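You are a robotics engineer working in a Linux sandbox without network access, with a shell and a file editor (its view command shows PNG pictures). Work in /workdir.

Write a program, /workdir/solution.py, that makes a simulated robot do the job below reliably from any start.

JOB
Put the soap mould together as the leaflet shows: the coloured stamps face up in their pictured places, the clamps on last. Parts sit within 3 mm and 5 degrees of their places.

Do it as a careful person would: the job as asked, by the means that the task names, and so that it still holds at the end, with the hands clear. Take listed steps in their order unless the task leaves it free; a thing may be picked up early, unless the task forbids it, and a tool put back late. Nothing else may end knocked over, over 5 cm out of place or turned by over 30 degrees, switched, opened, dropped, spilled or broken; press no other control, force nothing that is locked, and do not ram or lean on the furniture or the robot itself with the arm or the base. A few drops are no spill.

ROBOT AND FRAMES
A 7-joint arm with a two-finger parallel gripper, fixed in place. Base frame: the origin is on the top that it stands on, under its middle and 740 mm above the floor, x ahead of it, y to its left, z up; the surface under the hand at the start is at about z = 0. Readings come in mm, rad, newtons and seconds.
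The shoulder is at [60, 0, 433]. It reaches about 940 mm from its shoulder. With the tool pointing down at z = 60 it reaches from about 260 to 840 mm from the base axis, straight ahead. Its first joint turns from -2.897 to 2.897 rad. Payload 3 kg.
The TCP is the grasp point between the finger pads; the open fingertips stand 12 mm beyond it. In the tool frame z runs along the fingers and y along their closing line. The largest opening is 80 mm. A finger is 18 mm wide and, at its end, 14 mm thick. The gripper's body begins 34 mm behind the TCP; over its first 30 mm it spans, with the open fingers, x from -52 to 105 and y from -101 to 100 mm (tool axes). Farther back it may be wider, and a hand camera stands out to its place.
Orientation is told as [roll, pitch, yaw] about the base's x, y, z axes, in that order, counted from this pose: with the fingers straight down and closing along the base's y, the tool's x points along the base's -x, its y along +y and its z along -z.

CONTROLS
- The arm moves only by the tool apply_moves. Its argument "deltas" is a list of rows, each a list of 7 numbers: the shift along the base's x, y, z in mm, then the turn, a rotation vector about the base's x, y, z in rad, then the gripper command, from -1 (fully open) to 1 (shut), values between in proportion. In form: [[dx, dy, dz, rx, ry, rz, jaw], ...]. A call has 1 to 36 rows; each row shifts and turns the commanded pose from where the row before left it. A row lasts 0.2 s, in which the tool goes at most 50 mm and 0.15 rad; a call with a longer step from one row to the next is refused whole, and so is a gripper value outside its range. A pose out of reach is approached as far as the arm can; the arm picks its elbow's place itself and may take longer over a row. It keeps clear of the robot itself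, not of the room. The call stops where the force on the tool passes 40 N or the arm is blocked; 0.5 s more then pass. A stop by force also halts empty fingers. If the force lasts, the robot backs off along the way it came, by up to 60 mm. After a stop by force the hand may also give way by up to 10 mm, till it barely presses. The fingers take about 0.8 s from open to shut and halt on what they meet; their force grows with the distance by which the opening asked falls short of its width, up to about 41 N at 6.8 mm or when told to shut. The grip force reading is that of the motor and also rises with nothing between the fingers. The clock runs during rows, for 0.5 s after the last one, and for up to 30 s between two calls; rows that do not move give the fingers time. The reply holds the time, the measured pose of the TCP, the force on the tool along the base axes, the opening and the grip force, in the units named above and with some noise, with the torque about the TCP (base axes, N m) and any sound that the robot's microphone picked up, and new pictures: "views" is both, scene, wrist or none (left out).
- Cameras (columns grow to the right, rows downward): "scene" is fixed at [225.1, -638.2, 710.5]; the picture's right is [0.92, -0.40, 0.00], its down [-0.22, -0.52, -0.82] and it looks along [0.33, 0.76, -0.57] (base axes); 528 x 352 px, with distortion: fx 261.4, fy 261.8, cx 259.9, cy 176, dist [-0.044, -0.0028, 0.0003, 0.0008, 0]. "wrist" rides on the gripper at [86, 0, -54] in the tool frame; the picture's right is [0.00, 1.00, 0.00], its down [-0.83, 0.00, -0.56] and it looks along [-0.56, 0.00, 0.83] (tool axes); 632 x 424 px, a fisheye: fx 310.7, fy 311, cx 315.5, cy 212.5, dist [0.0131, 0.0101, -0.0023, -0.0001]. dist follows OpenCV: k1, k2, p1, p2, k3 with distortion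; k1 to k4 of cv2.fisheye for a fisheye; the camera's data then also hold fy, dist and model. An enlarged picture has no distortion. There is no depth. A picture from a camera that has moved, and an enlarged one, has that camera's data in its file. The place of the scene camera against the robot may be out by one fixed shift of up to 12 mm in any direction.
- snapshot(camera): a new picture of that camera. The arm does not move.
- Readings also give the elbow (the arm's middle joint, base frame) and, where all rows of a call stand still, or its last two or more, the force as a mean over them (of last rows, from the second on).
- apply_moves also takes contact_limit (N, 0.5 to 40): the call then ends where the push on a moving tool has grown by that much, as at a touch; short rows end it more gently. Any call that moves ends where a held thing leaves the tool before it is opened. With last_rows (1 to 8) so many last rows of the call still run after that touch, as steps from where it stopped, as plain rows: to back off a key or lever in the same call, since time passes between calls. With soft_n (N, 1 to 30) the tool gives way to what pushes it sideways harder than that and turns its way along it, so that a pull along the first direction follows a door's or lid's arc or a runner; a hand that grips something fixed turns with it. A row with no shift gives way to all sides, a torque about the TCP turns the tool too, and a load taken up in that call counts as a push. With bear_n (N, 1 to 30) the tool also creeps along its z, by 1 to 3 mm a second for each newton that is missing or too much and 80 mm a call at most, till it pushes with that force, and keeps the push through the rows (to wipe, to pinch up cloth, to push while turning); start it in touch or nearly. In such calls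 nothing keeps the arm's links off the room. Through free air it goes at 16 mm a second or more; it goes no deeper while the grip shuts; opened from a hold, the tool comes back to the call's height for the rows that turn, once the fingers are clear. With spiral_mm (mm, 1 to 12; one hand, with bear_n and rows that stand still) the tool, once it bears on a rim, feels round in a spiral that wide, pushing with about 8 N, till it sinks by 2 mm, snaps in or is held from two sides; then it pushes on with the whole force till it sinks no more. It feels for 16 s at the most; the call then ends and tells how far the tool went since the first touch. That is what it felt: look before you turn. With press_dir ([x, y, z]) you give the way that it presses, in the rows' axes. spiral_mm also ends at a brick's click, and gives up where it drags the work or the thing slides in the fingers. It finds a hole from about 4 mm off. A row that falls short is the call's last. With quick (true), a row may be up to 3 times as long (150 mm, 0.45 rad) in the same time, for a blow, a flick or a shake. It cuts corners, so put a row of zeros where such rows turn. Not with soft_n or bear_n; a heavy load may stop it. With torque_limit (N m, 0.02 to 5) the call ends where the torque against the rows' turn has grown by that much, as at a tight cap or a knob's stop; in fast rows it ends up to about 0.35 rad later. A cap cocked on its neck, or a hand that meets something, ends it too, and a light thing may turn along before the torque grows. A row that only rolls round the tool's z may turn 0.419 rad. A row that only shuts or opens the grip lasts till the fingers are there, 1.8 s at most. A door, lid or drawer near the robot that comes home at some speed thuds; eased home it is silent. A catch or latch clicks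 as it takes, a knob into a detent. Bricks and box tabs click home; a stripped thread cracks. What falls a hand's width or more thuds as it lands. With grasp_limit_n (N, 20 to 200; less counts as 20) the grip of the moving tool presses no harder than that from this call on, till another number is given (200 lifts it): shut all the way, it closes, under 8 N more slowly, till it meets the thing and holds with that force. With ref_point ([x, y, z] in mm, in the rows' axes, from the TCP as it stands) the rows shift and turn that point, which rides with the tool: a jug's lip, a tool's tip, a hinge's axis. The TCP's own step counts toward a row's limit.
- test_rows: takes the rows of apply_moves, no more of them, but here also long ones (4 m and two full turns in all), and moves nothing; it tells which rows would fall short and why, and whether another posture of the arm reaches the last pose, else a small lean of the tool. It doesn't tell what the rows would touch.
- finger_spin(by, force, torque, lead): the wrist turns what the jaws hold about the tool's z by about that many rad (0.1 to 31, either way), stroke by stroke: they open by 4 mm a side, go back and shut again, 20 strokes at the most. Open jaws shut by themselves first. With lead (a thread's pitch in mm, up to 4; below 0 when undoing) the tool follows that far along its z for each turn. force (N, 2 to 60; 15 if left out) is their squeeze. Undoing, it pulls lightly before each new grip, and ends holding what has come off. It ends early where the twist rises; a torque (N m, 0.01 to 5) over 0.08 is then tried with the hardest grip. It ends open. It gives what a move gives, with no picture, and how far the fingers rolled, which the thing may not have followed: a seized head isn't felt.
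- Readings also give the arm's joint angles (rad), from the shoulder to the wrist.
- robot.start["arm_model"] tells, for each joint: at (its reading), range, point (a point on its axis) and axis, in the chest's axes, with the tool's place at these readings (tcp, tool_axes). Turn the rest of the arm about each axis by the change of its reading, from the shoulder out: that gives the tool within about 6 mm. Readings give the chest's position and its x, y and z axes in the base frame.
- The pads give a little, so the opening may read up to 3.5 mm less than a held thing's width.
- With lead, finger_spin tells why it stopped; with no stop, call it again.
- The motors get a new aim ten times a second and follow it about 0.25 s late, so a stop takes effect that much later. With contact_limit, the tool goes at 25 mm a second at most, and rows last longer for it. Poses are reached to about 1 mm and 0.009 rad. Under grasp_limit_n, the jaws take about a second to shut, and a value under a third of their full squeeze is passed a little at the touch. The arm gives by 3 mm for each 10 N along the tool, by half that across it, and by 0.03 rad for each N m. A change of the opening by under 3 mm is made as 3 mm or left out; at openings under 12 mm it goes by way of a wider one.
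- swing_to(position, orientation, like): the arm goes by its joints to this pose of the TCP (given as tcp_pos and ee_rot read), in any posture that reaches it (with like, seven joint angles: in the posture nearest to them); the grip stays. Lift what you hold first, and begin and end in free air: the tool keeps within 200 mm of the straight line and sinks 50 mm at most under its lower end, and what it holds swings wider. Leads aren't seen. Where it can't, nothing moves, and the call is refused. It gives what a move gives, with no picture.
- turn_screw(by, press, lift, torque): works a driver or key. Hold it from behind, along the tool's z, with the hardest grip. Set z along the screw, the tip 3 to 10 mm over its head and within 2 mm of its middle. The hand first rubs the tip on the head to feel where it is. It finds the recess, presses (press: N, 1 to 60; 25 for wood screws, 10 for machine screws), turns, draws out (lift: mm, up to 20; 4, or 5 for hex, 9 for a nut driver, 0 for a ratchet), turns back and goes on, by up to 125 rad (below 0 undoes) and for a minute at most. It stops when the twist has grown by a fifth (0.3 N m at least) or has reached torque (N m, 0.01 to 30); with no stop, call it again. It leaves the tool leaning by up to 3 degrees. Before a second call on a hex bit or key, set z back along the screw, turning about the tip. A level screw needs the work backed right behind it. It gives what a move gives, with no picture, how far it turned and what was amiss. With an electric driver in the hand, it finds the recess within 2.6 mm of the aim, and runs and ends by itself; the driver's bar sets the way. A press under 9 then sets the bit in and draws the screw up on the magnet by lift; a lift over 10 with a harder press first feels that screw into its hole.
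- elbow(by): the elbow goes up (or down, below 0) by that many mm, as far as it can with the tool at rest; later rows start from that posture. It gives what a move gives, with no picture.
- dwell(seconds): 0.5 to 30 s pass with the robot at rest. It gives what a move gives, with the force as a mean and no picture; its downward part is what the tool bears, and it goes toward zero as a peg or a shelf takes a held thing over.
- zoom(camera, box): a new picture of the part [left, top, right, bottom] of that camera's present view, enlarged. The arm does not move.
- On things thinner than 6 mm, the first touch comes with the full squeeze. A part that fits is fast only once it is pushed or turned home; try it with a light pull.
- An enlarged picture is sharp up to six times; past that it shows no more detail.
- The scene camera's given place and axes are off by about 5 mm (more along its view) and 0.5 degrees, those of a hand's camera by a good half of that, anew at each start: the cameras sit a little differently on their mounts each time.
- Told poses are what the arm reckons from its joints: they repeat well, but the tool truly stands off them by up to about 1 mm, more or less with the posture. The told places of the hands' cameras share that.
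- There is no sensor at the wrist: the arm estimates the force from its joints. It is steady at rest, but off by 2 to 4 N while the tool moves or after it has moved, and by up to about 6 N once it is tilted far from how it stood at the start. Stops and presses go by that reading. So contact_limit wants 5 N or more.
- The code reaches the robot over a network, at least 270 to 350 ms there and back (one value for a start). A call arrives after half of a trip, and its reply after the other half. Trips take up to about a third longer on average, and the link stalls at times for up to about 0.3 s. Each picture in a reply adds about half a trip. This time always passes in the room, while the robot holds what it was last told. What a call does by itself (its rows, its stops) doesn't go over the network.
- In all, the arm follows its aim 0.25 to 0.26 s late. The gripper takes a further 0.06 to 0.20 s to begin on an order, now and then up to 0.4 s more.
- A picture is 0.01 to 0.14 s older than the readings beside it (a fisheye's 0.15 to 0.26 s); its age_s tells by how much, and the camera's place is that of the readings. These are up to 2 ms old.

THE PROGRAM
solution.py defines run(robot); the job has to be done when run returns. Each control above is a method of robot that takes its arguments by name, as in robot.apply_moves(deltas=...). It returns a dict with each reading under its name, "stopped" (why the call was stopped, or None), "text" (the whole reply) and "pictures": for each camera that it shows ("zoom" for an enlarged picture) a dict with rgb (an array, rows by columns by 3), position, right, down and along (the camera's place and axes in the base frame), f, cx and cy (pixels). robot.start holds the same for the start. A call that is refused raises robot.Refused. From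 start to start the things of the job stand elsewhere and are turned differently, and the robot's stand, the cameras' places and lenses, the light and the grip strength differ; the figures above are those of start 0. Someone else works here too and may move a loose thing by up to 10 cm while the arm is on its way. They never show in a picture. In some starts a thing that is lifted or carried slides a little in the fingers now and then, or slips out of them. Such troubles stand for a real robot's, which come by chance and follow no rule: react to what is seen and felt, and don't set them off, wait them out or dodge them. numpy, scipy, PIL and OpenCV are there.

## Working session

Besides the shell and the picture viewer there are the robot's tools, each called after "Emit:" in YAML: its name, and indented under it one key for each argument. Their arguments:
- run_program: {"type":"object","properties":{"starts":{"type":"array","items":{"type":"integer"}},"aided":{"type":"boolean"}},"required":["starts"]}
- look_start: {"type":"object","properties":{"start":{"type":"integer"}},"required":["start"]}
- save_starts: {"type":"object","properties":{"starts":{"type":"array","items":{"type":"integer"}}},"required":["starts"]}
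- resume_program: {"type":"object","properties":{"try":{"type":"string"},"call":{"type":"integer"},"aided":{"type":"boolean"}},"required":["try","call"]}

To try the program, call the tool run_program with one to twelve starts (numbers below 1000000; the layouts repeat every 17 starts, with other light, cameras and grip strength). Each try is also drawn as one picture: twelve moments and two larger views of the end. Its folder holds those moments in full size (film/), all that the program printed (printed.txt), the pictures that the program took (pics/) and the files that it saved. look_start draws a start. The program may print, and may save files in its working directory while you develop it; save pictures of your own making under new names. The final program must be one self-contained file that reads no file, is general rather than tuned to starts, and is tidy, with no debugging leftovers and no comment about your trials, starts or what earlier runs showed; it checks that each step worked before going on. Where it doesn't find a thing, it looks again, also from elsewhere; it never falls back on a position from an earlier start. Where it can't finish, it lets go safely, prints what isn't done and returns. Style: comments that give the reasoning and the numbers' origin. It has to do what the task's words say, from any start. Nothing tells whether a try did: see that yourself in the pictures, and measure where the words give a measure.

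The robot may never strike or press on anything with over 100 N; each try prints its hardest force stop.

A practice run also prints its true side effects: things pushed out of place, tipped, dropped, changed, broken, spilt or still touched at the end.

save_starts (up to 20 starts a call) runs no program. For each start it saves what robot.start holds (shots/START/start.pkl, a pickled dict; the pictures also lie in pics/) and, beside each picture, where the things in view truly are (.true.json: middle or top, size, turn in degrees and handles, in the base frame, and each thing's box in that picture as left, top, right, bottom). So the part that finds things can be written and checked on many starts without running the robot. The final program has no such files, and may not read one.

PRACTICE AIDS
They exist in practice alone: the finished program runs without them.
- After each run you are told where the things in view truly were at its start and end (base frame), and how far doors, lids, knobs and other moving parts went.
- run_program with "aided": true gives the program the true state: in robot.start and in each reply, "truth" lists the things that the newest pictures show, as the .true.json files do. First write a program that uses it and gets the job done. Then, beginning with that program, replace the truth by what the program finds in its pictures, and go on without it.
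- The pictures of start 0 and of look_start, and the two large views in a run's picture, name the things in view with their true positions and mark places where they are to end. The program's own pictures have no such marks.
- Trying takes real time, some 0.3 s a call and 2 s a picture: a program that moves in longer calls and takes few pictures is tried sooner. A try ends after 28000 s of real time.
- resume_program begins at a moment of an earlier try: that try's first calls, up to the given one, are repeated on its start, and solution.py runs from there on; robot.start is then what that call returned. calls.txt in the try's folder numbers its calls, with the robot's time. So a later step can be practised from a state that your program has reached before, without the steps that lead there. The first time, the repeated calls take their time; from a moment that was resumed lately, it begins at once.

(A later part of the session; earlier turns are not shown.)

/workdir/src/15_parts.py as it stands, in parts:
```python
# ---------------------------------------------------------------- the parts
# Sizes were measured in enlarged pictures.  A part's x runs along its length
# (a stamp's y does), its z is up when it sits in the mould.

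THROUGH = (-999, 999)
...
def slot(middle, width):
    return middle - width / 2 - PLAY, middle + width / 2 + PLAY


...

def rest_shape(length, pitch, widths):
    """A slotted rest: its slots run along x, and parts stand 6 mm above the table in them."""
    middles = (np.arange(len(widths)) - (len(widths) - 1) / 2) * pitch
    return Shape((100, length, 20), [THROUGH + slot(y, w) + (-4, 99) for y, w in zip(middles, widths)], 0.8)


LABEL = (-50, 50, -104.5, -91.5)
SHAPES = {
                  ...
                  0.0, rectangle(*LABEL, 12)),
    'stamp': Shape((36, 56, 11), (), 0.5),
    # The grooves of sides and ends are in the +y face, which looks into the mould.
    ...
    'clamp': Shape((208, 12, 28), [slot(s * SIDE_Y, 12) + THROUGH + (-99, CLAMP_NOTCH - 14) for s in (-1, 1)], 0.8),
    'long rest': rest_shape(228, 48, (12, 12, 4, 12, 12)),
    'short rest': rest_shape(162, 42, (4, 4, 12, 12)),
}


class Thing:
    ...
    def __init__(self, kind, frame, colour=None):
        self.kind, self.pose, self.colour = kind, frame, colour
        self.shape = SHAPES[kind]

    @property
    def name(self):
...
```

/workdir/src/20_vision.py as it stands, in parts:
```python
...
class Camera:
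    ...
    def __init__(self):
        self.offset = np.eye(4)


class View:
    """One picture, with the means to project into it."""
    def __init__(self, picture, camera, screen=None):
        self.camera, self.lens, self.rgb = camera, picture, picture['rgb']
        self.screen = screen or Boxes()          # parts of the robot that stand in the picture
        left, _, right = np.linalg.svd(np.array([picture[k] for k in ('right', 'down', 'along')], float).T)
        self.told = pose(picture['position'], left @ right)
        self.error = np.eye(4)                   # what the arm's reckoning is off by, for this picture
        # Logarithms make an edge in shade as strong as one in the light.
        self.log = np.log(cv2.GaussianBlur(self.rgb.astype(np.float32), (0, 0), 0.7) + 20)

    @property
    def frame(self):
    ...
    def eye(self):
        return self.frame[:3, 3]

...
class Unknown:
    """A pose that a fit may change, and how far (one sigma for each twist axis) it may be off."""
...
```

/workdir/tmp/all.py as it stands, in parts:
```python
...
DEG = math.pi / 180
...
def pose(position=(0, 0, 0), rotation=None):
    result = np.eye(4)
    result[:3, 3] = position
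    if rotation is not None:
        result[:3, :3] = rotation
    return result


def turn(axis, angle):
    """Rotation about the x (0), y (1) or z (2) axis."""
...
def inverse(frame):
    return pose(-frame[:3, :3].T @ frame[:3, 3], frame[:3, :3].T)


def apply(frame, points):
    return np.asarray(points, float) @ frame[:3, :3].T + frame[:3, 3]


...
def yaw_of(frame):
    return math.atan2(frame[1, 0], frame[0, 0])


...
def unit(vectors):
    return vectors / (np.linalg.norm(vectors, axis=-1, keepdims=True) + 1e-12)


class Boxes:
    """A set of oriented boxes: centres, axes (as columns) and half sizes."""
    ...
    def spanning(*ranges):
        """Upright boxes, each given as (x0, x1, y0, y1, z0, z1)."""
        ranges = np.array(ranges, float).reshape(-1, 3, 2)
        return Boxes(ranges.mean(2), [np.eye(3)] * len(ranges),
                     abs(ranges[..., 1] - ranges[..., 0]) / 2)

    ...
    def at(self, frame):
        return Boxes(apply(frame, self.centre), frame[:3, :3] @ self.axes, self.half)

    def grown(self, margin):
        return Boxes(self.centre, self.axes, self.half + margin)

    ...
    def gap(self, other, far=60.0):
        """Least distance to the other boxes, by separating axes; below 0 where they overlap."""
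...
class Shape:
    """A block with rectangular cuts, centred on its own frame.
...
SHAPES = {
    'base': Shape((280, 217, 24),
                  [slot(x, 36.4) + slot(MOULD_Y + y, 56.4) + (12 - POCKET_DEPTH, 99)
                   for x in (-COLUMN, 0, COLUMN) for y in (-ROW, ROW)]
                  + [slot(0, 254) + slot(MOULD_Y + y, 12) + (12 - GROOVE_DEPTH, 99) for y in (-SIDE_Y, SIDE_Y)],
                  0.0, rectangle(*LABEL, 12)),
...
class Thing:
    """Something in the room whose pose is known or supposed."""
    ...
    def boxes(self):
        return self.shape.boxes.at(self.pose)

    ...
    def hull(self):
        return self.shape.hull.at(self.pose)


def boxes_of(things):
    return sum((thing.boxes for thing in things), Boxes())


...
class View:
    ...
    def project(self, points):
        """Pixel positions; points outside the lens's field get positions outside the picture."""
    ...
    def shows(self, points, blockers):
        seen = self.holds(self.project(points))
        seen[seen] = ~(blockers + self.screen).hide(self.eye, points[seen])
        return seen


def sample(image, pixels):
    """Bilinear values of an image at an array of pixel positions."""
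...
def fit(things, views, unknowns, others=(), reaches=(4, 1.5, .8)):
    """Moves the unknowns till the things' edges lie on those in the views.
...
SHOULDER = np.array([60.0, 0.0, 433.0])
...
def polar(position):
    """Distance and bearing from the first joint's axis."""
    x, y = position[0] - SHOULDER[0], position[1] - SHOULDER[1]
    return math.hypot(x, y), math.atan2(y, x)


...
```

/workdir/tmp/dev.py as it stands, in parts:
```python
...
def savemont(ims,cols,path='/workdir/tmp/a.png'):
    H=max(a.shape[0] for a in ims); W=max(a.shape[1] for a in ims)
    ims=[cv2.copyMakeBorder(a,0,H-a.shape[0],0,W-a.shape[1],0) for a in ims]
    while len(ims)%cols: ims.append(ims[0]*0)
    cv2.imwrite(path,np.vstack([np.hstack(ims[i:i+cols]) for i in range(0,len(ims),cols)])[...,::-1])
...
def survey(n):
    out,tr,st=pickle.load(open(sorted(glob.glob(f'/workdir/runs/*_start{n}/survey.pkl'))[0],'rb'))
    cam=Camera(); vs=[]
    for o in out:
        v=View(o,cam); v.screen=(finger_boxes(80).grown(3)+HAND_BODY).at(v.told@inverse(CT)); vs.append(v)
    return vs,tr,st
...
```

```bash
cd /workdir
cat >> tmp/dev.py <<'E'
def truth_things(tr):
    out=[]
    for t in tr:
        nm=t['name']; T=pose(t['centre'],turn(2,t['yaw']*DEG)); col=None
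        if 'stamp' in nm: k='stamp'; col=nm.split()[0]; T[2,3]=5.5
        elif 'base' in nm: k='base'
        elif 'rest' in nm: k='long rest' if t['size'][1]>200 else 'short rest'
        elif 'leaflet' in nm:
            if 'leaflet' not in SHAPES: continue
            k='leaflet'; T=pose(t['centre'][:2]+[0],T[:3,:3])@LEAFLET_LEAN
        elif nm in('long divider','short divider'): k=nm
        else: k=nm.split()[-1]
        if k not in SHAPES: continue
        if t.get('tilt',0)>45 and k!='stamp': T=T@pose((0,0,0),turn(0,90*DEG))
        if not any(o.kind==k and np.linalg.norm(o.pose[:3,3]-T[:3,3])<8 for o in out): out.append(Thing(k,T,col))
    return out
E
cat > tmp/t1.py <<'E'
exec(open('/workdir/tmp/dev.py').read())
import collections
S=collections.defaultdict(list)
def feat(l): return np.stack([l[...,0]-l[...,1],l[...,1]-l[...,2],l[...,1]],-1)
for n in range(17,34):
    vs,tr,st=survey(n); th=truth_things(tr); bl=boxes_of(th)
    B=[t for t in th if t.kind=='base'][0]
    P=apply(B.pose,np.stack(np.broadcast_arrays(np.arange(-600,400,15.)[:,None],np.arange(-200,200,15.)[None],-12.),-1).reshape(-1,3))
    P=P[(P[:,0]>170)|(abs(P[:,1])>240)]
    tabs=[]
    for v in vs:
        ok=v.shows(P,bl.grown(3))
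        if ok.sum()<200: continue
        f=feat(sample(v.log,v.project(P[ok]))); tab=np.median(f,0); tabs.append(tab); S['table'].append(f-tab)
        for t in th:
            p=apply(t.pose,t.shape.points); nn=t.shape.normals@t.pose[:3,:3].T
            ok=(unit(v.eye-p)*nn).sum(1)>.3
            ok[ok]=v.shows(p[ok]+nn[ok]*.5,bl)
            for nm,m in(('top',ok&(nn[:,2]>.5)),('face',ok&(nn[:,2]<.5))):
                if m.sum()>10 and (t.kind!='stamp' or nm=='top'): S[t.name+' '+nm].append(np.median(feat(sample(v.log,v.project(p[m]))),0)[None]-tab)
    print(n,np.mean(tabs,0),np.std(tabs,0))
for k in sorted(S):
    a=np.concatenate(S[k]); print(f'{k:22}',len(a),*[np.percentile(a[:,i],[2,50,98]) for i in range(3)])
E
python3 tmp/t1.py
```

```text
17 [0.15 0.4  4.9 ] [0.   0.01 0.07]
18 [0.13 0.38 4.93] [0.01 0.   0.06]
19 [0.1  0.35 4.98] [0.01 0.01 0.07]
20 [0.15 0.37 4.99] [0.   0.01 0.07]
21 [0.05 0.3  5.04] [0.   0.   0.09]
22 [0.17 0.44 4.81] [0.   0.   0.06]
23 [0.18 0.45 4.89] [0.   0.01 0.06]
24 [0.16 0.46 5.01] [0.01 0.01 0.04]
25 [0.15 0.41 4.87] [0.01 0.01 0.08]
26 [0.18 0.41 4.95] [0.01 0.01 0.1 ]
27 [0.16 0.39 4.82] [0.   0.01 0.08]
28 [0.18 0.41 4.84] [0.   0.   0.05]
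29 [0.12 0.36 4.99] [0.   0.   0.08]
30 [0.12 0.33 4.98] [0.01 0.01 0.05]
31 [0.12 0.35 4.85] [0.   0.01 0.05]
32 [0.11 0.37 4.92] [0.   0.01 0.08]
33 [0.18 0.39 4.78] [0.   0.   0.03]
base face              9 [0.12 0.17 0.19] [0.04 0.06 0.09] [-0.71 -0.58 -0.43]
base top               105 [0.12 0.15 0.17] [-0.04  0.01  0.05] [-0.43 -0.33 -0.15]
blue stamp top         52 [-0.53 -0.48 -0.41] [-0.69 -0.66 -0.59] [-0.68 -0.38 -0.12]
clamp face             111 [0.01 0.08 0.11] [-0.13 -0.06 -0.02] [-1.22 -0.99 -0.65]
clamp top              203 [0.   0.06 0.1 ] [-0.19 -0.12 -0.04] [-0.98 -0.82 -0.15]
end face               120 [0.05 0.16 0.19] [-0.01  0.06  0.14] [-0.82 -0.56 -0.27]
end top                167 [0.02 0.14 0.18] [-0.05  0.03  0.07] [-0.49 -0.25  0.03]
green stamp top        39 [-0.56 -0.52 -0.48] [-0.06 -0.01  0.04] [-0.46 -0.01  0.09]
long divider face      44 [-0.12 -0.11  0.03] [-0.29 -0.27 -0.06] [-0.6  -0.18  0.06]
long divider top       81 [-0.12 -0.09  0.11] [-0.3  -0.25 -0.01] [-0.77 -0.05  0.15]
long rest face         52 [-0.    0.09  0.11] [-0.06 -0.    0.05] [-1.15 -0.82 -0.36]
long rest top          69 [0.08 0.09 0.11] [-0.07 -0.03 -0.  ] [-0.91 -0.67 -0.43]
orange stamp top       48 [0.31 0.35 0.39] [0.1  0.23 0.37] [-0.6  -0.35 -0.1 ]
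pink stamp top         68 [0.27 0.33 0.37] [-0.5  -0.48 -0.46] [-0.48 -0.31 -0.04]
purple stamp top       81 [0.03 0.08 0.1 ] [-0.83 -0.77 -0.69] [-0.76 -0.58 -0.34]
short divider face     29 [-0.12 -0.1  -0.05] [-0.29 -0.27 -0.19] [-0.47 -0.16  0.15]
short divider top      106 [-0.12 -0.1   0.03] [-0.3  -0.27 -0.1 ] [-0.57  0.06  0.32]
short rest face        28 [-0.01  0.07  0.12] [-0.07 -0.01  0.06] [-1.11 -0.79 -0.49]
short rest top         73 [0.02 0.06 0.1 ] [-0.15 -0.08 -0.03] [-0.8  -0.55 -0.29]
side face              109 [0.13 0.15 0.19] [0.   0.03 0.11] [-1.   -0.64 -0.37]
side top               140 [0.11 0.14 0.18] [-0.02  0.02  0.06] [-0.56 -0.32 -0.13]
table                  77705 [-0.02  0.    0.08] [-0.07  0.    0.03] [-0.74  0.    0.21]
yellow stamp top       61 [-0.02  0.    0.02] [0.37 0.52 0.68] [-0.2   0.11  0.32]
```

```bash
cd /workdir && python3 - <<'E'
s=open('src/15_parts.py').read()
s=s.replace("""A part's x runs along its length
# (a stamp's y does), its z is up when it sits in the mould.""","""A part's x runs along its length,
# and its z is up when it sits in the mould.""")
s=s.replace("'stamp': Shape((36, 56, 11), (), 0.5),","'stamp': Shape((56, 36, 11), (), 0.5),      # +x points to the top of its motif")
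s=s.replace('''def rest_shape(length, pitch, widths):
    """A slotted rest: its slots run along x, and parts stand 6 mm above the table in them."""
    middles = (np.arange(len(widths)) - (len(widths) - 1) / 2) * pitch
    return Shape((100, length, 20), [THROUGH + slot(y, w) + (-4, 99) for y, w in zip(middles, widths)], 0.8)


LABEL''','''def rest_shape(kind, length):
    return Shape((100, length, 20), [THROUGH + slot(y, w) + (SLOT_FLOOR - 10, 99) for y, w in SLOTS[kind]], 0.8)


# The rests' slots run along x: (y, thickness of the part that fits).
SLOTS = {'long rest': ((-96, 12), (-48, 12), (0, 4), (48, 12), (96, 12)),
         'short rest': ((-63, 4), (-21, 4), (21, 12), (63, 12))}
SLOT_FLOOR = 6.0
LABEL''')
s=s.replace("""    'long rest': rest_shape(228, 48, (12, 12, 4, 12, 12)),
    'short rest': rest_shape(162, 42, (4, 4, 12, 12)),
}
""","""    'long rest': rest_shape('long rest', 228),
    'short rest': rest_shape('short rest', 162),
    'leaflet': Shape((420, 1, 303)),
}
# The leaflet's sheet against the middle of its foot line: it leans back by 31 degrees.
LEAFLET_LEAN = pose((0, 78, 135), turn(0, -31 * DEG))
MATERIAL_OF = {'base': 'wood', 'side': 'wood', 'end': 'wood', 'clamp': 'dark', 'long divider': 'white',
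               'short divider': 'white', 'long rest': 'rest', 'short rest': 'rest', 'leaflet': 'white'}
""")
s=s.replace("""        self.shape = SHAPES[kind]
""","""        self.shape = SHAPES[kind]
        self.material = colour or MATERIAL_OF[kind]
""")
s+='''STAND = Boxes.spanning((-200, 146, -130, 215, 64, 100),          # the plate that carries the robot
                       (-195, -135, 142, 202, 100, 1000))        # its pole
# The robot's foot, as two squares that make an octagon 92 mm round the first joint.
FOOT = Boxes([[60, 0, 270]] * 4, [turn(2, k * 45 * DEG) for k in range(4)], [[90, 37, 170]] * 4)


'''
open('src/15_parts.py','w').write(s)
s=open('tmp/dev.py').read()
s=s.replace("T[2,3]=5.5","T[2,3]=5.5; T=T@pose((0,0,0),turn(2,90*DEG))")
s=s.replace("T=pose(t['centre'][:2]+[0],T[:3,:3])@LEAFLET_LEAN","T=pose(t['centre'][:2]+[0],T[:3,:3])@pose((0,-96.5,0))@LEAFLET_LEAN")
open('tmp/dev.py','w').write(s)
E
cat > src/25_search.py <<'E'
# ---------------------------------------------------------------- finding things

# A colour is (log red - log green, log green - log blue, log green).  Counted from the table's
# colour it hardly depends on the light or the camera.  For each material: middle and spread.
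MATERIALS = {
    'table': ((0, 0, -.1), (.02, .035, .35)),
    'wood': ((.15, .02, -.4), (.03, .045, .3)),
    'rest': ((.08, -.03, -.7), (.025, .04, .25)),
    'dark': ((.07, -.1, -.9), (.03, .05, .25)),
    'white': ((-.1, -.26, -.05), (.04, .07, .35)),
    'pink': ((.3, -.46, -.25), (.1, .08, .35)),
    'orange': ((.35, .23, -.3), (.06, .11, .35)),
    'yellow': ((0, .48, .1), (.04, .16, .35)),
    'green': ((-.48, -.02, 0), (.12, .08, .35)),
    'purple': ((.07, -.74, -.5), (.06, .12, .35)),
    'blue': ((-.45, -.64, -.3), (.12, .1, .35)),
}
CELL = 2.0             # mm: the grid of the maps, about a pixel as seen from the survey's height


def colours_of(log):
    return np.stack([log[..., 0] - log[..., 1], log[..., 1] - log[..., 2], log[..., 1]], -1)


def table_colour(views):
    """The commonest warm colour in the pictures; floor, walls and paper are greyer than that."""
    colours = np.concatenate([colours_of(view.log[::4, ::4]).reshape(-1, 3) for view in views])
    colours = colours[colours[:, 1] > .23]
    counts, reds, greens = np.histogram2d(colours[:, 0], colours[:, 1], 60, [(-.15, .45), (.2, .8)])
    i, j = np.unravel_index(cv2.GaussianBlur(counts, (0, 0), 1.5).argmax(), counts.shape)
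    near = np.hypot(colours[:, 0] - reds[i] - .005, colours[:, 1] - greens[j] - .005) < .04
    return np.median(colours[near], 0)


def likeness(view, material):
    """For each pixel, how well the material explains it against the material that does so best."""
    if not view.likeness:
        colours = colours_of(view.log) - view.camera.table
        misfit = {name: (((colours - np.float32(middle)) / np.float32(spread)) ** 2).sum(-1)
                  for name, (middle, spread) in MATERIALS.items()}
        least = np.minimum(np.min(list(misfit.values()), 0), 12)     # beyond 3.5 sigma it is none of them
        view.likeness = {name: np.exp(.5 * (least - value)) for name, value in misfit.items()}
    return view.likeness[material]


class Area:
    """A level grid over a rectangle of the room."""

    def __init__(self, low, high):
        self.low = np.array(low, float)
        self.xy = np.stack(np.meshgrid(*[np.arange(a, b, CELL) for a, b in zip(low, high)], indexing='ij'), -1)

    def belief(self, views, material, height):
        """How much of the material the views see at each cell's place at this height; NaN where none looks."""
        shape = self.xy.shape[:2]
        # Projecting every eighth cell is enough: the rest follows by interpolation.
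        coarse = [math.ceil(n / 8) + 2 for n in shape]
        axes = [low + (np.arange(n) * 8 - 4.5) * CELL for low, n in zip(self.low, coarse)]
        points = np.stack(np.meshgrid(*axes, [height], indexing='ij'), -1)[:, :, 0]

        def fine(values):
            return cv2.resize(np.float32(values), None, fx=8, fy=8)[8:8 + shape[0], 8:8 + shape[1]]

        total, weights = np.zeros(shape, np.float32), np.zeros(shape, np.float32)
        for view in views:
            seen = view.shows(points.reshape(-1, 3), STAND + FOOT).reshape(coarse)
            if seen.any():
                sharpness = view.lens['f'] / np.linalg.norm(points - view.eye, axis=-1)
                weight = (fine(seen) > .99) * fine(sharpness ** 3)
                total += weight * cv2.remap(likeness(view, material), fine(view.project(points)), None, cv2.INTER_LINEAR)
                weights += weight
        return np.divide(total, weights, out=np.full(shape, np.nan, np.float32), where=weights > 0)

    def rectangles(self, belief, length, width, count):
        """The likeliest (x, y, yaw) of a rectangle that is of the material while its surround is not."""
        known = np.nan_to_num(belief, nan=.3)
        stride = int(np.clip(width / CELL / 3, 1, 8))
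        centres = np.argwhere(cv2.blur(known, (stride, stride))[::stride, ::stride] > .45) * stride
        if not len(centres):
            return []
        centres = centres[::len(centres) // 6000 + 1]
        along, across = np.linspace(-.5, .5, 14), np.linspace(-.5, .5, 2 + int(min(width // 20, 6)))
        inside = [(u * (length - 4), v * max(width - 6, 0)) for u in along for v in across]
        flanks = [(u * length, s * (width / 2 + 7)) for u in along for s in (-1, 1)]
        tips = [(s * (length / 2 + gap), v * max(width - 6, 0)) for s in (-1, 1) for gap in (5, 12) for v in across]
        weights = np.concatenate([np.full(len(part), share / len(part), np.float32)
                                  for part, share in ((inside, 1), (flanks, -.4), (tips, -.2))])
        pad = int(math.hypot(length, width) / 2 / CELL) + 12
        padded = np.pad(known, pad, constant_values=.3)
        first = (centres + pad) @ [padded.shape[1], 1]
        yaws = np.arange(0, math.pi, min(6 * DEG, max(width, 8) / length * .8))
        scores = []
        for yaw in yaws:
            steps = (np.array(inside + flanks + tips) @ turn(2, yaw)[:2, :2].T / CELL).round().astype(int)
            scores.append(padded.ravel()[first[:, None] + steps @ [padded.shape[1], 1]] @ weights)
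        best, yaw, places = np.max(scores, 0), yaws[np.argmax(scores, 0)], self.low + centres * CELL
        found = []
        while len(found) < count and best.max() > .3:
            n = best.argmax()
            found.append((*places[n], yaw[n]))
            offset = abs((places - places[n]) @ turn(2, yaw[n])[:2, :2])
            best[(offset[:, 0] < length * .4) & (offset[:, 1] < max(width * .6, 12))] = 0
        return found


def best_views(thing, views, others, count):
    """The views that show most of the thing most sharply."""
    corners = apply(thing.pose, thing.shape.points[::5] * 1.02)
    blockers = boxes_of(other for other in others if other.kind == 'leaflet') + STAND + FOOT
    worth = [view.shows(corners, blockers).mean() * view.lens['f'] / np.linalg.norm(view.eye - thing.pose[:3, 3])
             for view in views]
    return [views[n] for n in np.argsort(worth)[::-1][:count] if worth[n] > .3 * max(worth)]


def evidence(thing, views, others, probes):
    """Shares (0 to 1) of the thing's visible edges that were found, and of its faces that have its colour."""
    probes = [probe for probe in probes if probe.thing is thing]
    if sum(probe.count for probe in probes) < 8:
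        return 0.0, 0.0
    agreed = np.concatenate([probe.agreed for probe in probes])
    edges = np.average(agreed, weights=np.concatenate([probe.share for probe in probes]))
    points = apply(thing.pose, thing.shape.points)
    normals = thing.shape.normals @ thing.pose[:3, :3].T
    blockers = boxes_of(other for other in others if other is not thing) + STAND + FOOT
    values, weights = [0.0], [1e-6]
    for view in views:
        facing = (unit(view.eye - points) * normals).sum(1)
        seen = facing > .15
        seen[seen] = view.shows(points[seen], blockers)
        values += list(sample(likeness(view, thing.material), view.project(points[seen])))
        weights += list(facing[seen])
    return edges, np.average(values, weights=weights)


def level_unknown(thing, shift, spin, lift=.5, tilt=.003):
    """Lets a thing slide and turn on what it stands on, and hardly rise or tilt."""
    up = abs(thing.pose[2, :3]) > .7
    return Unknown(thing, 'pose', np.r_[np.where(up, lift, shift), np.where(up, spin, tilt)])


E
python3 - <<'E'
s=open('/workdir/src/20_vision.py').read()
s=s.replace("""        self.offset = np.eye(4)

""","""        self.offset = np.eye(4)
        self.table = None                        # the table's colour as this camera sees it

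""",1)
s=s.replace("""(0, 0), 0.7) + 20)
""","""(0, 0), 0.7) + 20)
        self.likeness = {}
""",1)
open('/workdir/src/20_vision.py','w').write(s)
E
cat > tmp/t1.py <<'E'
exec(open('/workdir/tmp/dev.py').read())
ims=[]
for n in map(int,sys.argv[1:]):
    vs,tr,st=survey(n); th=truth_things(tr); t0=time.time()
    vs[0].camera.table=table_colour(vs); print(n,vs[0].camera.table)
    A=Area((-200,-800),(1060,950))
    for mat,h,L,W,c in (('wood',24,280,217,1),('wood',46,158,12,4),('wood',60,254,12,4),('dark',30,208,12,4),('white',50,164,4,4),('rest',20,228,100,3)):
        b=A.belief(vs,mat,h); R=A.rectangles(b,L,W,c)
        im=cv2.cvtColor(np.uint8(np.nan_to_num(b,nan=.2)*255),cv2.COLOR_GRAY2RGB)
        for x,y,w in R:
            q=(apply(pose((x,y,0),turn(2,w)),[[a*L/2,b_*W/2,0] for a,b_ in((1,1),(1,-1),(-1,-1),(-1,1))])[:,:2]-A.low)/CELL
            cv2.polylines(im,[np.int32(q[:,::-1])],True,(255,0,0))
        ims.append(cv2.resize(im[::-1,::-1],None,fx=.7,fy=.7,interpolation=cv2.INTER_AREA))
    print(time.time()-t0)
savemont(ims,3)
E
python3 tmp/t1.py 31
```

```text
31 [0.11 0.36 4.95]
1.3223330974578857
```

View /workdir/tmp/a.png

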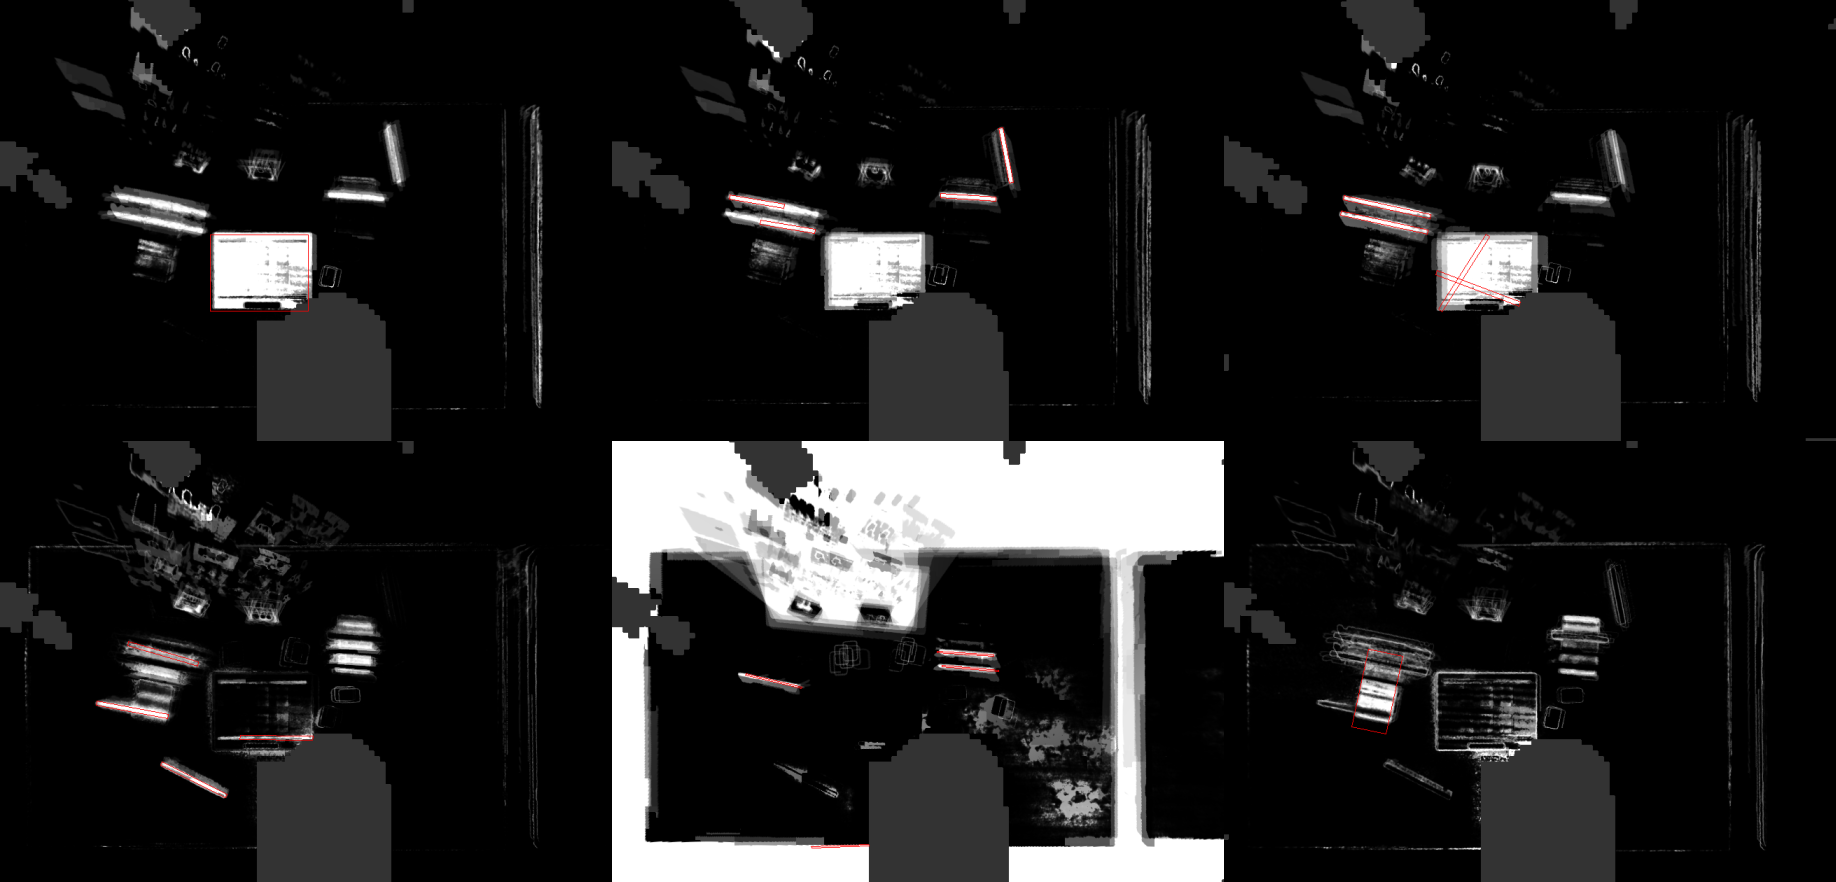

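```bash
cd /workdir && cat > src/27_room.py <<'E'
# ---------------------------------------------------------------- the room

STAMP_COLOURS = ('pink', 'orange', 'yellow', 'green', 'purple', 'blue')
WANTED = ([('stamp', colour) for colour in STAMP_COLOURS] + [('long divider', None)]
          + [(kind, None) for kind in ('side', 'short divider', 'end', 'clamp') for _ in range(2)])
HALF_TURNS = [np.eye(3)] + [turn(axis, math.pi) for axis in range(3)]
FOUND = .2             # the least product of the two shares of evidence for a thing to count as seen


def height_of(thing):
    return abs(thing.pose[2, :3]) @ thing.shape.size


def weigh(thing, views, others, reaches, unknown):
    """Fits a supposed thing to the views and returns how well it is borne out."""
    edges, colour = evidence(thing, views, others, fit([thing], views, [unknown], others, reaches))
    return edges * colour


def best_way_round(thing, views, others, rotations, reaches=(2, 1.2)):
    """Tries the thing turned about its middle in these ways and keeps the one that fits best."""
    trials = [Thing(thing.kind, thing.pose @ pose(rotation=rotation), thing.colour) for rotation in rotations]
    scores = [weigh(trial, views, others, reaches, level_unknown(trial, 3, .02, 1, .01)) for trial in trials]
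    thing.pose = trials[np.argmax(scores)].pose
    return max(scores)


class Room:
    """What is known of the table and the things on it."""

    def __init__(self):
        self.things = []
        self.outline = None
        self.walls = Boxes()

    def all(self, kind):
        return [thing for thing in self.things if thing.kind == kind]

    def without(self, *things):
        return [thing for thing in self.things if thing not in things]

    @property
    def missing(self):
        left = list(WANTED)
        for thing in self.things:
            if (thing.kind, thing.colour) in left:
                left.remove((thing.kind, thing.colour))
        return left

    def inside(self, point):
        """How far a point lies within the table's edge."""
        return cv2.pointPolygonTest(self.outline, (float(point[0]), float(point[1])), True)

    def find_table(self, views):
        area = Area(SHOULDER[:2] - 1100, SHOULDER[:2] + 1100)
        top = np.uint8(np.nan_to_num(area.belief(views, 'table', 0)) > .4)
        count, labels = cv2.connectedComponents(cv2.morphologyEx(top, cv2.MORPH_OPEN, np.ones((7, 7))))
        near = np.linalg.norm(area.xy - SHOULDER[:2], axis=-1) < 450
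        ours = 1 + np.bincount(labels[near], minlength=count + 1)[1:].argmax()
        self.outline = cv2.approxPolyDP(cv2.convexHull(np.float32(area.xy[labels == ours])), 8, True)
        # Any edge that is too far off for the robot to stand at may have a wall just behind it.
        corners = self.outline[:, 0].astype(float)
        self.walls = Boxes()
        for a, b in zip(corners, np.roll(corners, -1, 0)):
            frame = pose([*(a + b) / 2, 0], turn(2, math.atan2(*(b - a)[::-1])))
            if apply(inverse(frame), SHOULDER)[1] > 450:
                reach = np.linalg.norm(b - a) / 2
                self.walls += Boxes.spanning((-reach, reach, -200, -15, -100, 1500)).at(frame)

    def area(self):
        corners = self.outline[:, 0]
        return Area(np.maximum(corners.min(0) - 20, SHOULDER[:2] - 1050), np.minimum(corners.max(0) + 20, SHOULDER[:2] + 1050))

    def find_leaflet(self, views):
        """Its foot is the near edge of the one large white patch on the table."""
        area = self.area()
        on_table = np.zeros(area.xy.shape[:2], np.uint8)
        cv2.fillPoly(on_table, [np.int32((self.outline[:, 0] - area.low) / CELL)[:, ::-1]], 1)
        white = np.nan_to_num(area.belief(views, 'white', 10)) * cv2.erode(on_table, np.ones((21, 21)))
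        best = FOUND / 2
        for x, y, yaw in area.rectangles(white, 420, 150, 3):
            if math.cos(yaw + math.pi / 2 - polar((x, y))[1]) < 0:
                yaw += math.pi
            leaflet = Thing('leaflet', pose((x, y, 0), turn(2, yaw)) @ pose((0, -75, 0)) @ LEAFLET_LEAN)
            score = weigh(leaflet, best_views(leaflet, views, [], 4), [], (50, 25, 10, 4),
                          Unknown(leaflet, 'pose', [40, 30, 20, .01, .06, .1]))
            if score > best:
                best, self.things = score, self.without(*self.all('leaflet')) + [leaflet]

    def find_base(self, views):
        area = self.area()
        for x, y, yaw in area.rectangles(area.belief(views, 'wood', 24), 280, 217, 3):
            base = Thing('base', pose((x, y, 12), turn(2, yaw)))
            others = self.without(*self.all('base'))
            chosen = best_views(base, views, others, 4)
            fit([base], chosen, [level_unknown(base, 15, .1)], others, (20, 10, 5))
            if best_way_round(base, chosen, others, HALF_TURNS[::3], (4, 2)) > FOUND:
                self.things = others + [base]
                return base
        return None

    def find_rests(self, views):
        """A rest is largely hidden by what stands in it, so those parts suggest where it is, too."""
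        area = self.area()
        belief = area.belief(views, 'rest', 20)
        for kind, slots in SLOTS.items():
            if self.all(kind):
                continue
            frames = [pose((x, y, 10), turn(2, yaw + quarter * math.pi / 2))
                      for x, y, yaw in area.rectangles(belief, SHAPES[kind].size[1], 100, 2) for quarter in (1, 3)]
            for part in self.all(kind.replace('rest', 'divider')):
                frames += [pose((*part.pose[:2, 3], 10), turn(2, yaw_of(part.pose) + half * math.pi)) @ pose((0, -y, 0))
                           for y, thickness in slots if thickness == 4 for half in (0, 1)]
            trials = []
            for frame in frames:
                rest = Thing(kind, frame)
                score = weigh(rest, best_views(rest, views, self.things, 3), self.things, (10, 4, 2),
                              level_unknown(rest, 10, .04))
                if rest.boxes.gap(boxes_of(self.things)) > -5:
                    trials.append((score, rest))
            score, rest = max(trials, key=lambda trial: trial[0], default=(0, None))
            if score > FOUND / 2:
                self.things.append(rest)

    def find_parts(self, views, area, floors, ways):
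        """Looks for the missing parts at these heights, with these of their axes pointing up."""
        for (kind, colour), group in itertools.groupby(self.missing):
            count, size, trials = len(list(group)), SHAPES[kind].size, []
            for floor, up in itertools.product(floors, ways):
                rotation = (turn(1, -math.pi / 2), turn(0, math.pi / 2), np.eye(3))[up]
                extent = abs(rotation) @ size
                material = colour or MATERIAL_OF[kind]
                belief = area.belief(views, material, floor + extent[2] - 2)
                self._blank_known(area, belief, floor + extent[2] - 2)
                length, width = max(extent[:2]), min(extent[:2])
                for x, y, yaw in area.rectangles(belief, length, width, count + 2):
                    yaw += math.pi / 2 * (extent[1] > extent[0])
                    part = Thing(kind, pose((x, y, floor + extent[2] / 2), turn(2, yaw) @ rotation), colour)
                    if self.inside((x, y)) > -10:
                        chosen = best_views(part, views, self.things, 3)
                        score = weigh(part, chosen, self.things, (12, 6, 3, 1.5), level_unknown(part, 10, .1, 5, .04))
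                        trials.append((score, part))
            for score, part in sorted(trials, key=lambda trial: -trial[0]):
                if count and score > FOUND and part.hull.gap(boxes_of(self.things)) > -4:
                    part.score = score
                    self.things.append(part)
                    count -= 1
                else:
                    part.score = score
                    REJECTED.append(part)

    def _blank_known(self, area, belief, height):
        """Nothing new can be where a known thing is, nor does that thing's colour say anything about its surround."""
        for thing in self.things:
            corners = apply(thing.pose, np.array(list(itertools.product((-.5, .5), repeat=3))) * (thing.shape.size + 6))
            if corners[:, 2].max() > height:
                outline = cv2.convexHull(np.int32((corners[:, 1::-1] - area.low[::-1]) / CELL))
                cv2.fillPoly(belief, [outline], 0)
REJECTED=[]


E
cat > tmp/t1.py <<'E'
exec(open('/workdir/tmp/dev.py').read())
def err(t,th):
    c=[o for o in th if o.kind==t.kind and o.colour==t.colour]
    if not c: return 999,0
    o=min(c,key=lambda o:np.linalg.norm(o.pose[:3,3]-t.pose[:3,3]))
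    return np.linalg.norm(o.pose[:3,3]-t.pose[:3,3]),np.degrees(np.arccos(min(1,abs(o.pose[:3,0]@t.pose[:3,0]) if t.kind not in('base','long rest','short rest','leaflet') else o.pose[:3,0]@t.pose[:3,0])))
for n in map(int,sys.argv[1:]):
    vs,tr,st=survey(n); th=truth_things(tr); t0=time.time(); REJECTED.clear()
    cam=vs[0].camera; cam.table=table_colour(vs)
    R=Room(); R.find_table(vs); R.find_leaflet(vs); b=R.find_base(vs)
    if b: fit([b],best_views(b,vs,R.things,6),[level_unknown(b,3,.02),Unknown(cam,'offset',[2,2,2,.005,.005,.005])],R.without(b),(3,1.5))
    t1=time.time()
    R.find_parts(vs,R.area(),[3],[2]); t2=time.time(); R.find_rests(vs); t3=time.time()
    if R.missing: R.find_parts(vs,R.area(),[0],[1])
    E=[(t.name,*err(t,th),getattr(t,'score',1)) for t in R.things]
    print(n%17,f'{t1-t0:.0f} {t2-t1:.0f} {t3-t2:.0f}s',len(R.things),'walls',len(R.walls),'missing',R.missing,'bad',[(e[0],round(e[1]),round(e[2]),round(e[3],2)) for e in E if e[1]>4 or e[2]>2.5],
      'low',[(e[0],round(e[3],2)) for e in sorted(E,key=lambda e:e[3])[:2]],'false',[(t.name,round(t.score,2)) for t in sorted(REJECTED,key=lambda t:-t.score) if err(t,th)[0]>15][:2],flush=True)
E
export OMP_NUM_THREADS=1 OPENBLAS_NUM_THREADS=1; (python3 tmp/t1.py $(seq 17 25) > tmp/o1.txt 2>&1 &  python3 tmp/t1.py $(seq 26 33) > tmp/o2.txt 2>&1; wait); sed 's/np.float64//g' tmp/o1.txt tmp/o2.txt
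```

```text
0 2 2 1s 19 walls 3 missing [] bad [('leaflet', 57, 14, 1), ('base', 12, 179, 1), ('pink stamp', 10, 0, (0.5)), ('orange stamp', 8, 0, (0.69)), ('yellow stamp', 8, 0, (0.64)), ('green stamp', 7, 3, (0.56)), ('purple stamp', 4, 2, (0.61)), ('blue stamp', 5, 2, (0.56)), ('long divider', 8, 0, (0.64)), ('side', 5, 1, (0.55)), ('side', 7, 0, (0.44)), ('short divider', 540, 12, (0.54)), ('short divider', 14, 0, (0.42)), ('end', 10, 0, (0.6)), ('end', 13, 0, (0.33)), ('clamp', 6, 1, (0.77)), ('clamp', 6, 0, (0.71)), ('long rest', 5, 0, 1), ('short rest', 9, 0, 1)] low [('end', (0.33)), ('short divider', (0.42))] false [('end', (0.5)), ('orange stamp', (0.38))]
1 2 2 1s 18 walls 3 missing [] bad [('leaflet', 32, 3, 1), ('base', 8, 180, 1), ('pink stamp', 4, 1, (0.67)), ('orange stamp', 4, 2, (0.73)), ('purple stamp', 6, 2, (0.69)), ('blue stamp', 6, 2, (0.61)), ('side', 7, 1, (0.41)), ('side', 24, 4, (0.25)), ('short divider', 10, 1, (0.44)), ('clamp', 5, 2, (0.4)), ('clamp', 4, 1, (0.37))] low [('side', (0.25)), ('clamp', (0.37))] false [('side', (0.4)), ('end', (0.37))]
2 2 2 1s 17 walls 6 missing [] bad [('leaflet', 33, 11, 1), ('base', 5, 179, 1), ('orange stamp', 8, 2, (0.29)), ('yellow stamp', 5, 0, (0.77)), ('green stamp', 5, 1, (0.59)), ('blue stamp', 5, 3, (0.6)), ('long divider', 547, 9, (0.36)), ('side', 7, 2, (0.35)), ('short divider', 534, 8, (0.39)), ('short divider', 18, 2, (0.29))] low [('orange stamp', (0.29)), ('short divider', (0.29))] false [('yellow stamp', (0.33)), ('pink stamp', (0.32))]
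3 1 1 1s 17 walls 2 missing [('stamp', 'orange')] bad [('base', 4, 179, 1), ('pink stamp', 5, 1, (0.67)), ('yellow stamp', 4, 2, (0.59)), ('green stamp', 5, 4, (0.78)), ('purple stamp', 5, 1, (0.59)), ('long divider', 620, 1, (0.53)), ('side', 5, 1, (0.53)), ('short divider', 16, 1, (0.47)), ('short divider', 593, 0, (0.36)), ('end', 6, 1, (0.49)), ('end', 31, 4, (0.28))] low [('end', (0.28)), ('short divider', (0.36))] false [('long divider', (0.42)), ('pink stamp', (0.27))]
4 1 1 1s 19 walls 2 missing [] bad [('leaflet', 142, 1, 1), ('base', 7, 180, 1), ('blue stamp', 1, 3, (0.51)), ('long divider', 7, 1, (0.43)), ('side', 6, 1, (0.4)), ('short divider', 5, 1, (0.42)), ('short divider', 6, 1, (0.38)), ('clamp', 16, 0, (0.49)), ('clamp', 14, 1, (0.37)), ('long rest', 999, 0, 1)] low [('clamp', (0.37)), ('short divider', (0.38))] false [('end', (0.46)), ('long divider', (0.42))]
5 2 2 1s 17 walls 6 missing [] bad [('leaflet', 69, 16, 1), ('base', 10, 180, 1), ('pink stamp', 9, 0, (0.73)), ('orange stamp', 8, 0, (0.75)), ('yellow stamp', 8, 1, (0.76)), ('green stamp', 6, 1, (0.87)), ('purple stamp', 8, 0, (0.75)), ('blue stamp', 6, 1, (0.73)), ('long divider', 592, 26, (0.51)), ('side', 10, 1, (0.5)), ('side', 13, 1, (0.36)), ('short divider', 590, 27, (0.45)), ('short divider', 28, 1, (0.33)), ('end', 7, 1, (0.65)), ('end', 9, 1, (0.52)), ('clamp', 10, 0, (0.73)), ('clamp', 9, 0, (0.6))] low [('short divider', (0.33)), ('side', (0.36))] false [('long divider', (0.42)), ('pink stamp', (0.29))]
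6 1 1 1s 19 walls 2 missing [] bad [('base', 8, 180, 1), ('yellow stamp', 7, 2, (0.59)), ('blue stamp', 5, 1, (0.52)), ('long divider', 7, 1, (0.47)), ('short divider', 17, 1, (0.4)), ('short divider', 17, 1, (0.37)), ('end', 6, 1, (0.54)), ('end', 5, 1, (0.44)), ('clamp', 4, 0, (0.72)), ('clamp', 5, 0, (0.67)), ('long rest', 3, 180, 1)] low [('short divider', (0.37)), ('short divider', (0.4))] false [('yellow stamp', (0.43)), ('end', (0.38))]
7 1 2 0s 17 walls 5 missing [('stamp', 'blue')] bad [('base', 6, 179, 1), ('orange stamp', 15, 89, (0.3)), ('yellow stamp', 4, 0, (0.49)), ('green stamp', 8, 1, (0.65)), ('purple stamp', 4, 2, (0.71)), ('long divider', 552, 18, (0.36)), ('side', 6, 0, (0.56)), ('side', 6, 0, (0.45)), ('short divider', 544, 18, (0.34)), ('short divider', 33, 2, (0.28)), ('end', 6, 1, (0.55)), ('end', 12, 0, (0.4)), ('clamp', 6, 1, (0.64)), ('clamp', 7, 0, (0.51)), ('short rest', 24, 0, 1)] low [('short divider', (0.28)), ('orange stamp', (0.3))] false [('green stamp', (0.43)), ('yellow stamp', (0.28))]
8 1 2 0s 18 walls 9 missing [] bad [('leaflet', 24, 0, 1), ('base', 9, 180, 1), ('orange stamp', 11, 1, (0.69)), ('yellow stamp', 4, 0, (0.77)), ('green stamp', 5, 1, (0.88)), ('purple stamp', 8, 1, (0.78)), ('blue stamp', 6, 1, (0.73)), ('long divider', 6, 1, (0.53)), ('side', 6, 1, (0.53)), ('side', 6, 1, (0.44)), ('short divider', 9, 0, (0.65)), ('end', 10, 0, (0.54)), ('end', 5, 1, (0.46)), ('clamp', 7, 0, (0.75)), ('clamp', 6, 3, (0.61)), ('long rest', 4, 180, 1), ('short divider', 327, 2, (0.53))] low [('side', (0.44)), ('end', (0.46))] false [('clamp', (0.49)), ('long divider', (0.47))]
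9 2 2 1s 18 walls 5 missing [] bad [('leaflet', 31, 7, 1), ('base', 6, 1, 1), ('pink stamp', 7, 1, (0.8)), ('orange stamp', 7, 1, (0.76)), ('yellow stamp', 8, 0, (0.54)), ('green stamp', 7, 1, (0.87)), ('purple stamp', 8, 1, (0.78)), ('blue stamp', 7, 1, (0.72)), ('long divider', 597, 26, (0.56)), ('side', 16, 3, (0.45)), ('side', 14, 1, (0.33)), ('short divider', 512, 89, (0.4)), ('end', 8, 1, (0.61)), ('end', 6, 1, (0.53)), ('clamp', 13, 1, (0.65)), ('clamp', 9, 1, (0.5)), ('short rest', 4, 1, 1)] low [('side', (0.33)), ('short divider', (0.4))] false [('long divider', (0.46)), ('short divider', (0.39))]
10 1 1 1s 19 walls 4 missing [] bad [('leaflet', 23, 1, 1), ('base', 19, 1, 1), ('pink stamp', 5, 1, (0.47)), ('green stamp', 5, 3, (0.46)), ('long divider', 6, 1, (0.34)), ('side', 12, 2, (0.5)), ('short divider', 5, 1, (0.46)), ('short divider', 7, 0, (0.37)), ('end', 5, 2, (0.45)), ('end', 4, 1, (0.43)), ('clamp', 8, 0, (0.57)), ('clamp', 6, 2, (0.55))] low [('long divider', (0.34)), ('short divider', (0.37))] false [('end', (0.42)), ('side', (0.39))]
11 1 2 1s 17 walls 3 missing [] bad [('leaflet', 29, 2, 1), ('base', 20, 180, 1), ('yellow stamp', 7, 3, (0.59)), ('blue stamp', 5, 1, (0.6)), ('long divider', 6, 1, (0.55)), ('side', 4, 0, (0.41)), ('short divider', 5, 2, (0.42)), ('short divider', 5, 2, (0.41)), ('end', 7, 1, (0.55))] low [('side', (0.41)), ('short divider', (0.41))] false [('clamp', (0.5)), ('green stamp', (0.35))]
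12 2 2 1s 17 walls 5 missing [] bad [('leaflet', 35, 4, 1), ('base', 4, 179, 1), ('orange stamp', 7, 4, (0.84)), ('green stamp', 5, 1, (0.69)), ('long divider', 626, 9, (0.46)), ('side', 4, 1, (0.53)), ('short divider', 630, 10, (0.33)), ('end', 6, 0, (0.68)), ('end', 7, 0, (0.54)), ('clamp', 5, 4, (0.52)), ('clamp', 4, 1, (0.5))] low [('short divider', (0.33)), ('side', (0.42))] false [('long divider', (0.43)), ('yellow stamp', (0.32))]
13 1 1 0s 18 walls 2 missing [('side', None)] bad [('leaflet', 279, 9, 1), ('base', 5, 180, 1), ('green stamp', 5, 0, (0.67)), ('long divider', 4, 2, (0.47)), ('side', 5, 1, (0.4)), ('short divider', 5, 0, (0.53)), ('short divider', 7, 1, (0.43)), ('end', 4, 1, (0.57)), ('long rest', 999, 0, 1)] low [('side', (0.4)), ('short divider', (0.43))] false [('long divider', (0.44)), ('long divider', (0.37))]
14 1 2 0s 19 walls 4 missing [] bad [('leaflet', 111, 12, 1), ('base', 24, 180, 1), ('orange stamp', 4, 0, (0.59)), ('green stamp', 6, 0, (0.69)), ('blue stamp', 10, 1, (0.55)), ('long divider', 6, 0, (0.4)), ('short divider', 560, 4, (0.53)), ('short divider', 5, 2, (0.53)), ('clamp', 3, 3, (0.55))] low [('long divider', (0.4)), ('end', (0.44))] false [('long divider', (0.39)), ('blue stamp', (0.38))]
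15 1 1 1s 19 walls 3 missing [] bad [('leaflet', 4, 0, 1), ('base', 8, 179, 1), ('blue stamp', 4, 0, (0.56)), ('long divider', 9, 0, (0.36)), ('short divider', 561, 2, (0.53)), ('end', 9, 0, (0.44)), ('end', 7, 1, (0.29)), ('clamp', 5, 2, (0.67)), ('clamp', 11, 1, (0.64)), ('long rest', 4, 1, 1), ('orange stamp', 27, 89, (0.23))] low [('orange stamp', (0.23)), ('end', (0.29))] false [('end', (0.52)), ('long divider', (0.34))]
16 1 1 0s 17 walls 2 missing [('stamp', 'orange')] bad [('leaflet', 226, 6, 1), ('base', 22, 1, 1), ('pink stamp', 6, 0, (0.8)), ('yellow stamp', 5, 0, (0.72)), ('green stamp', 6, 0, (0.78)), ('purple stamp', 4, 1, (0.63)), ('blue stamp', 6, 1, (0.82)), ('side', 7, 1, (0.46)), ('side', 6, 0, (0.45)), ('short divider', 5, 1, (0.64)), ('short divider', 6, 1, (0.54)), ('end', 6, 0, (0.74)), ('end', 5, 0, (0.57)), ('clamp', 4, 0, (0.56))] low [('side', (0.45)), ('side', (0.46))] false [('long divider', (0.52)), ('clamp', (0.34))]
```

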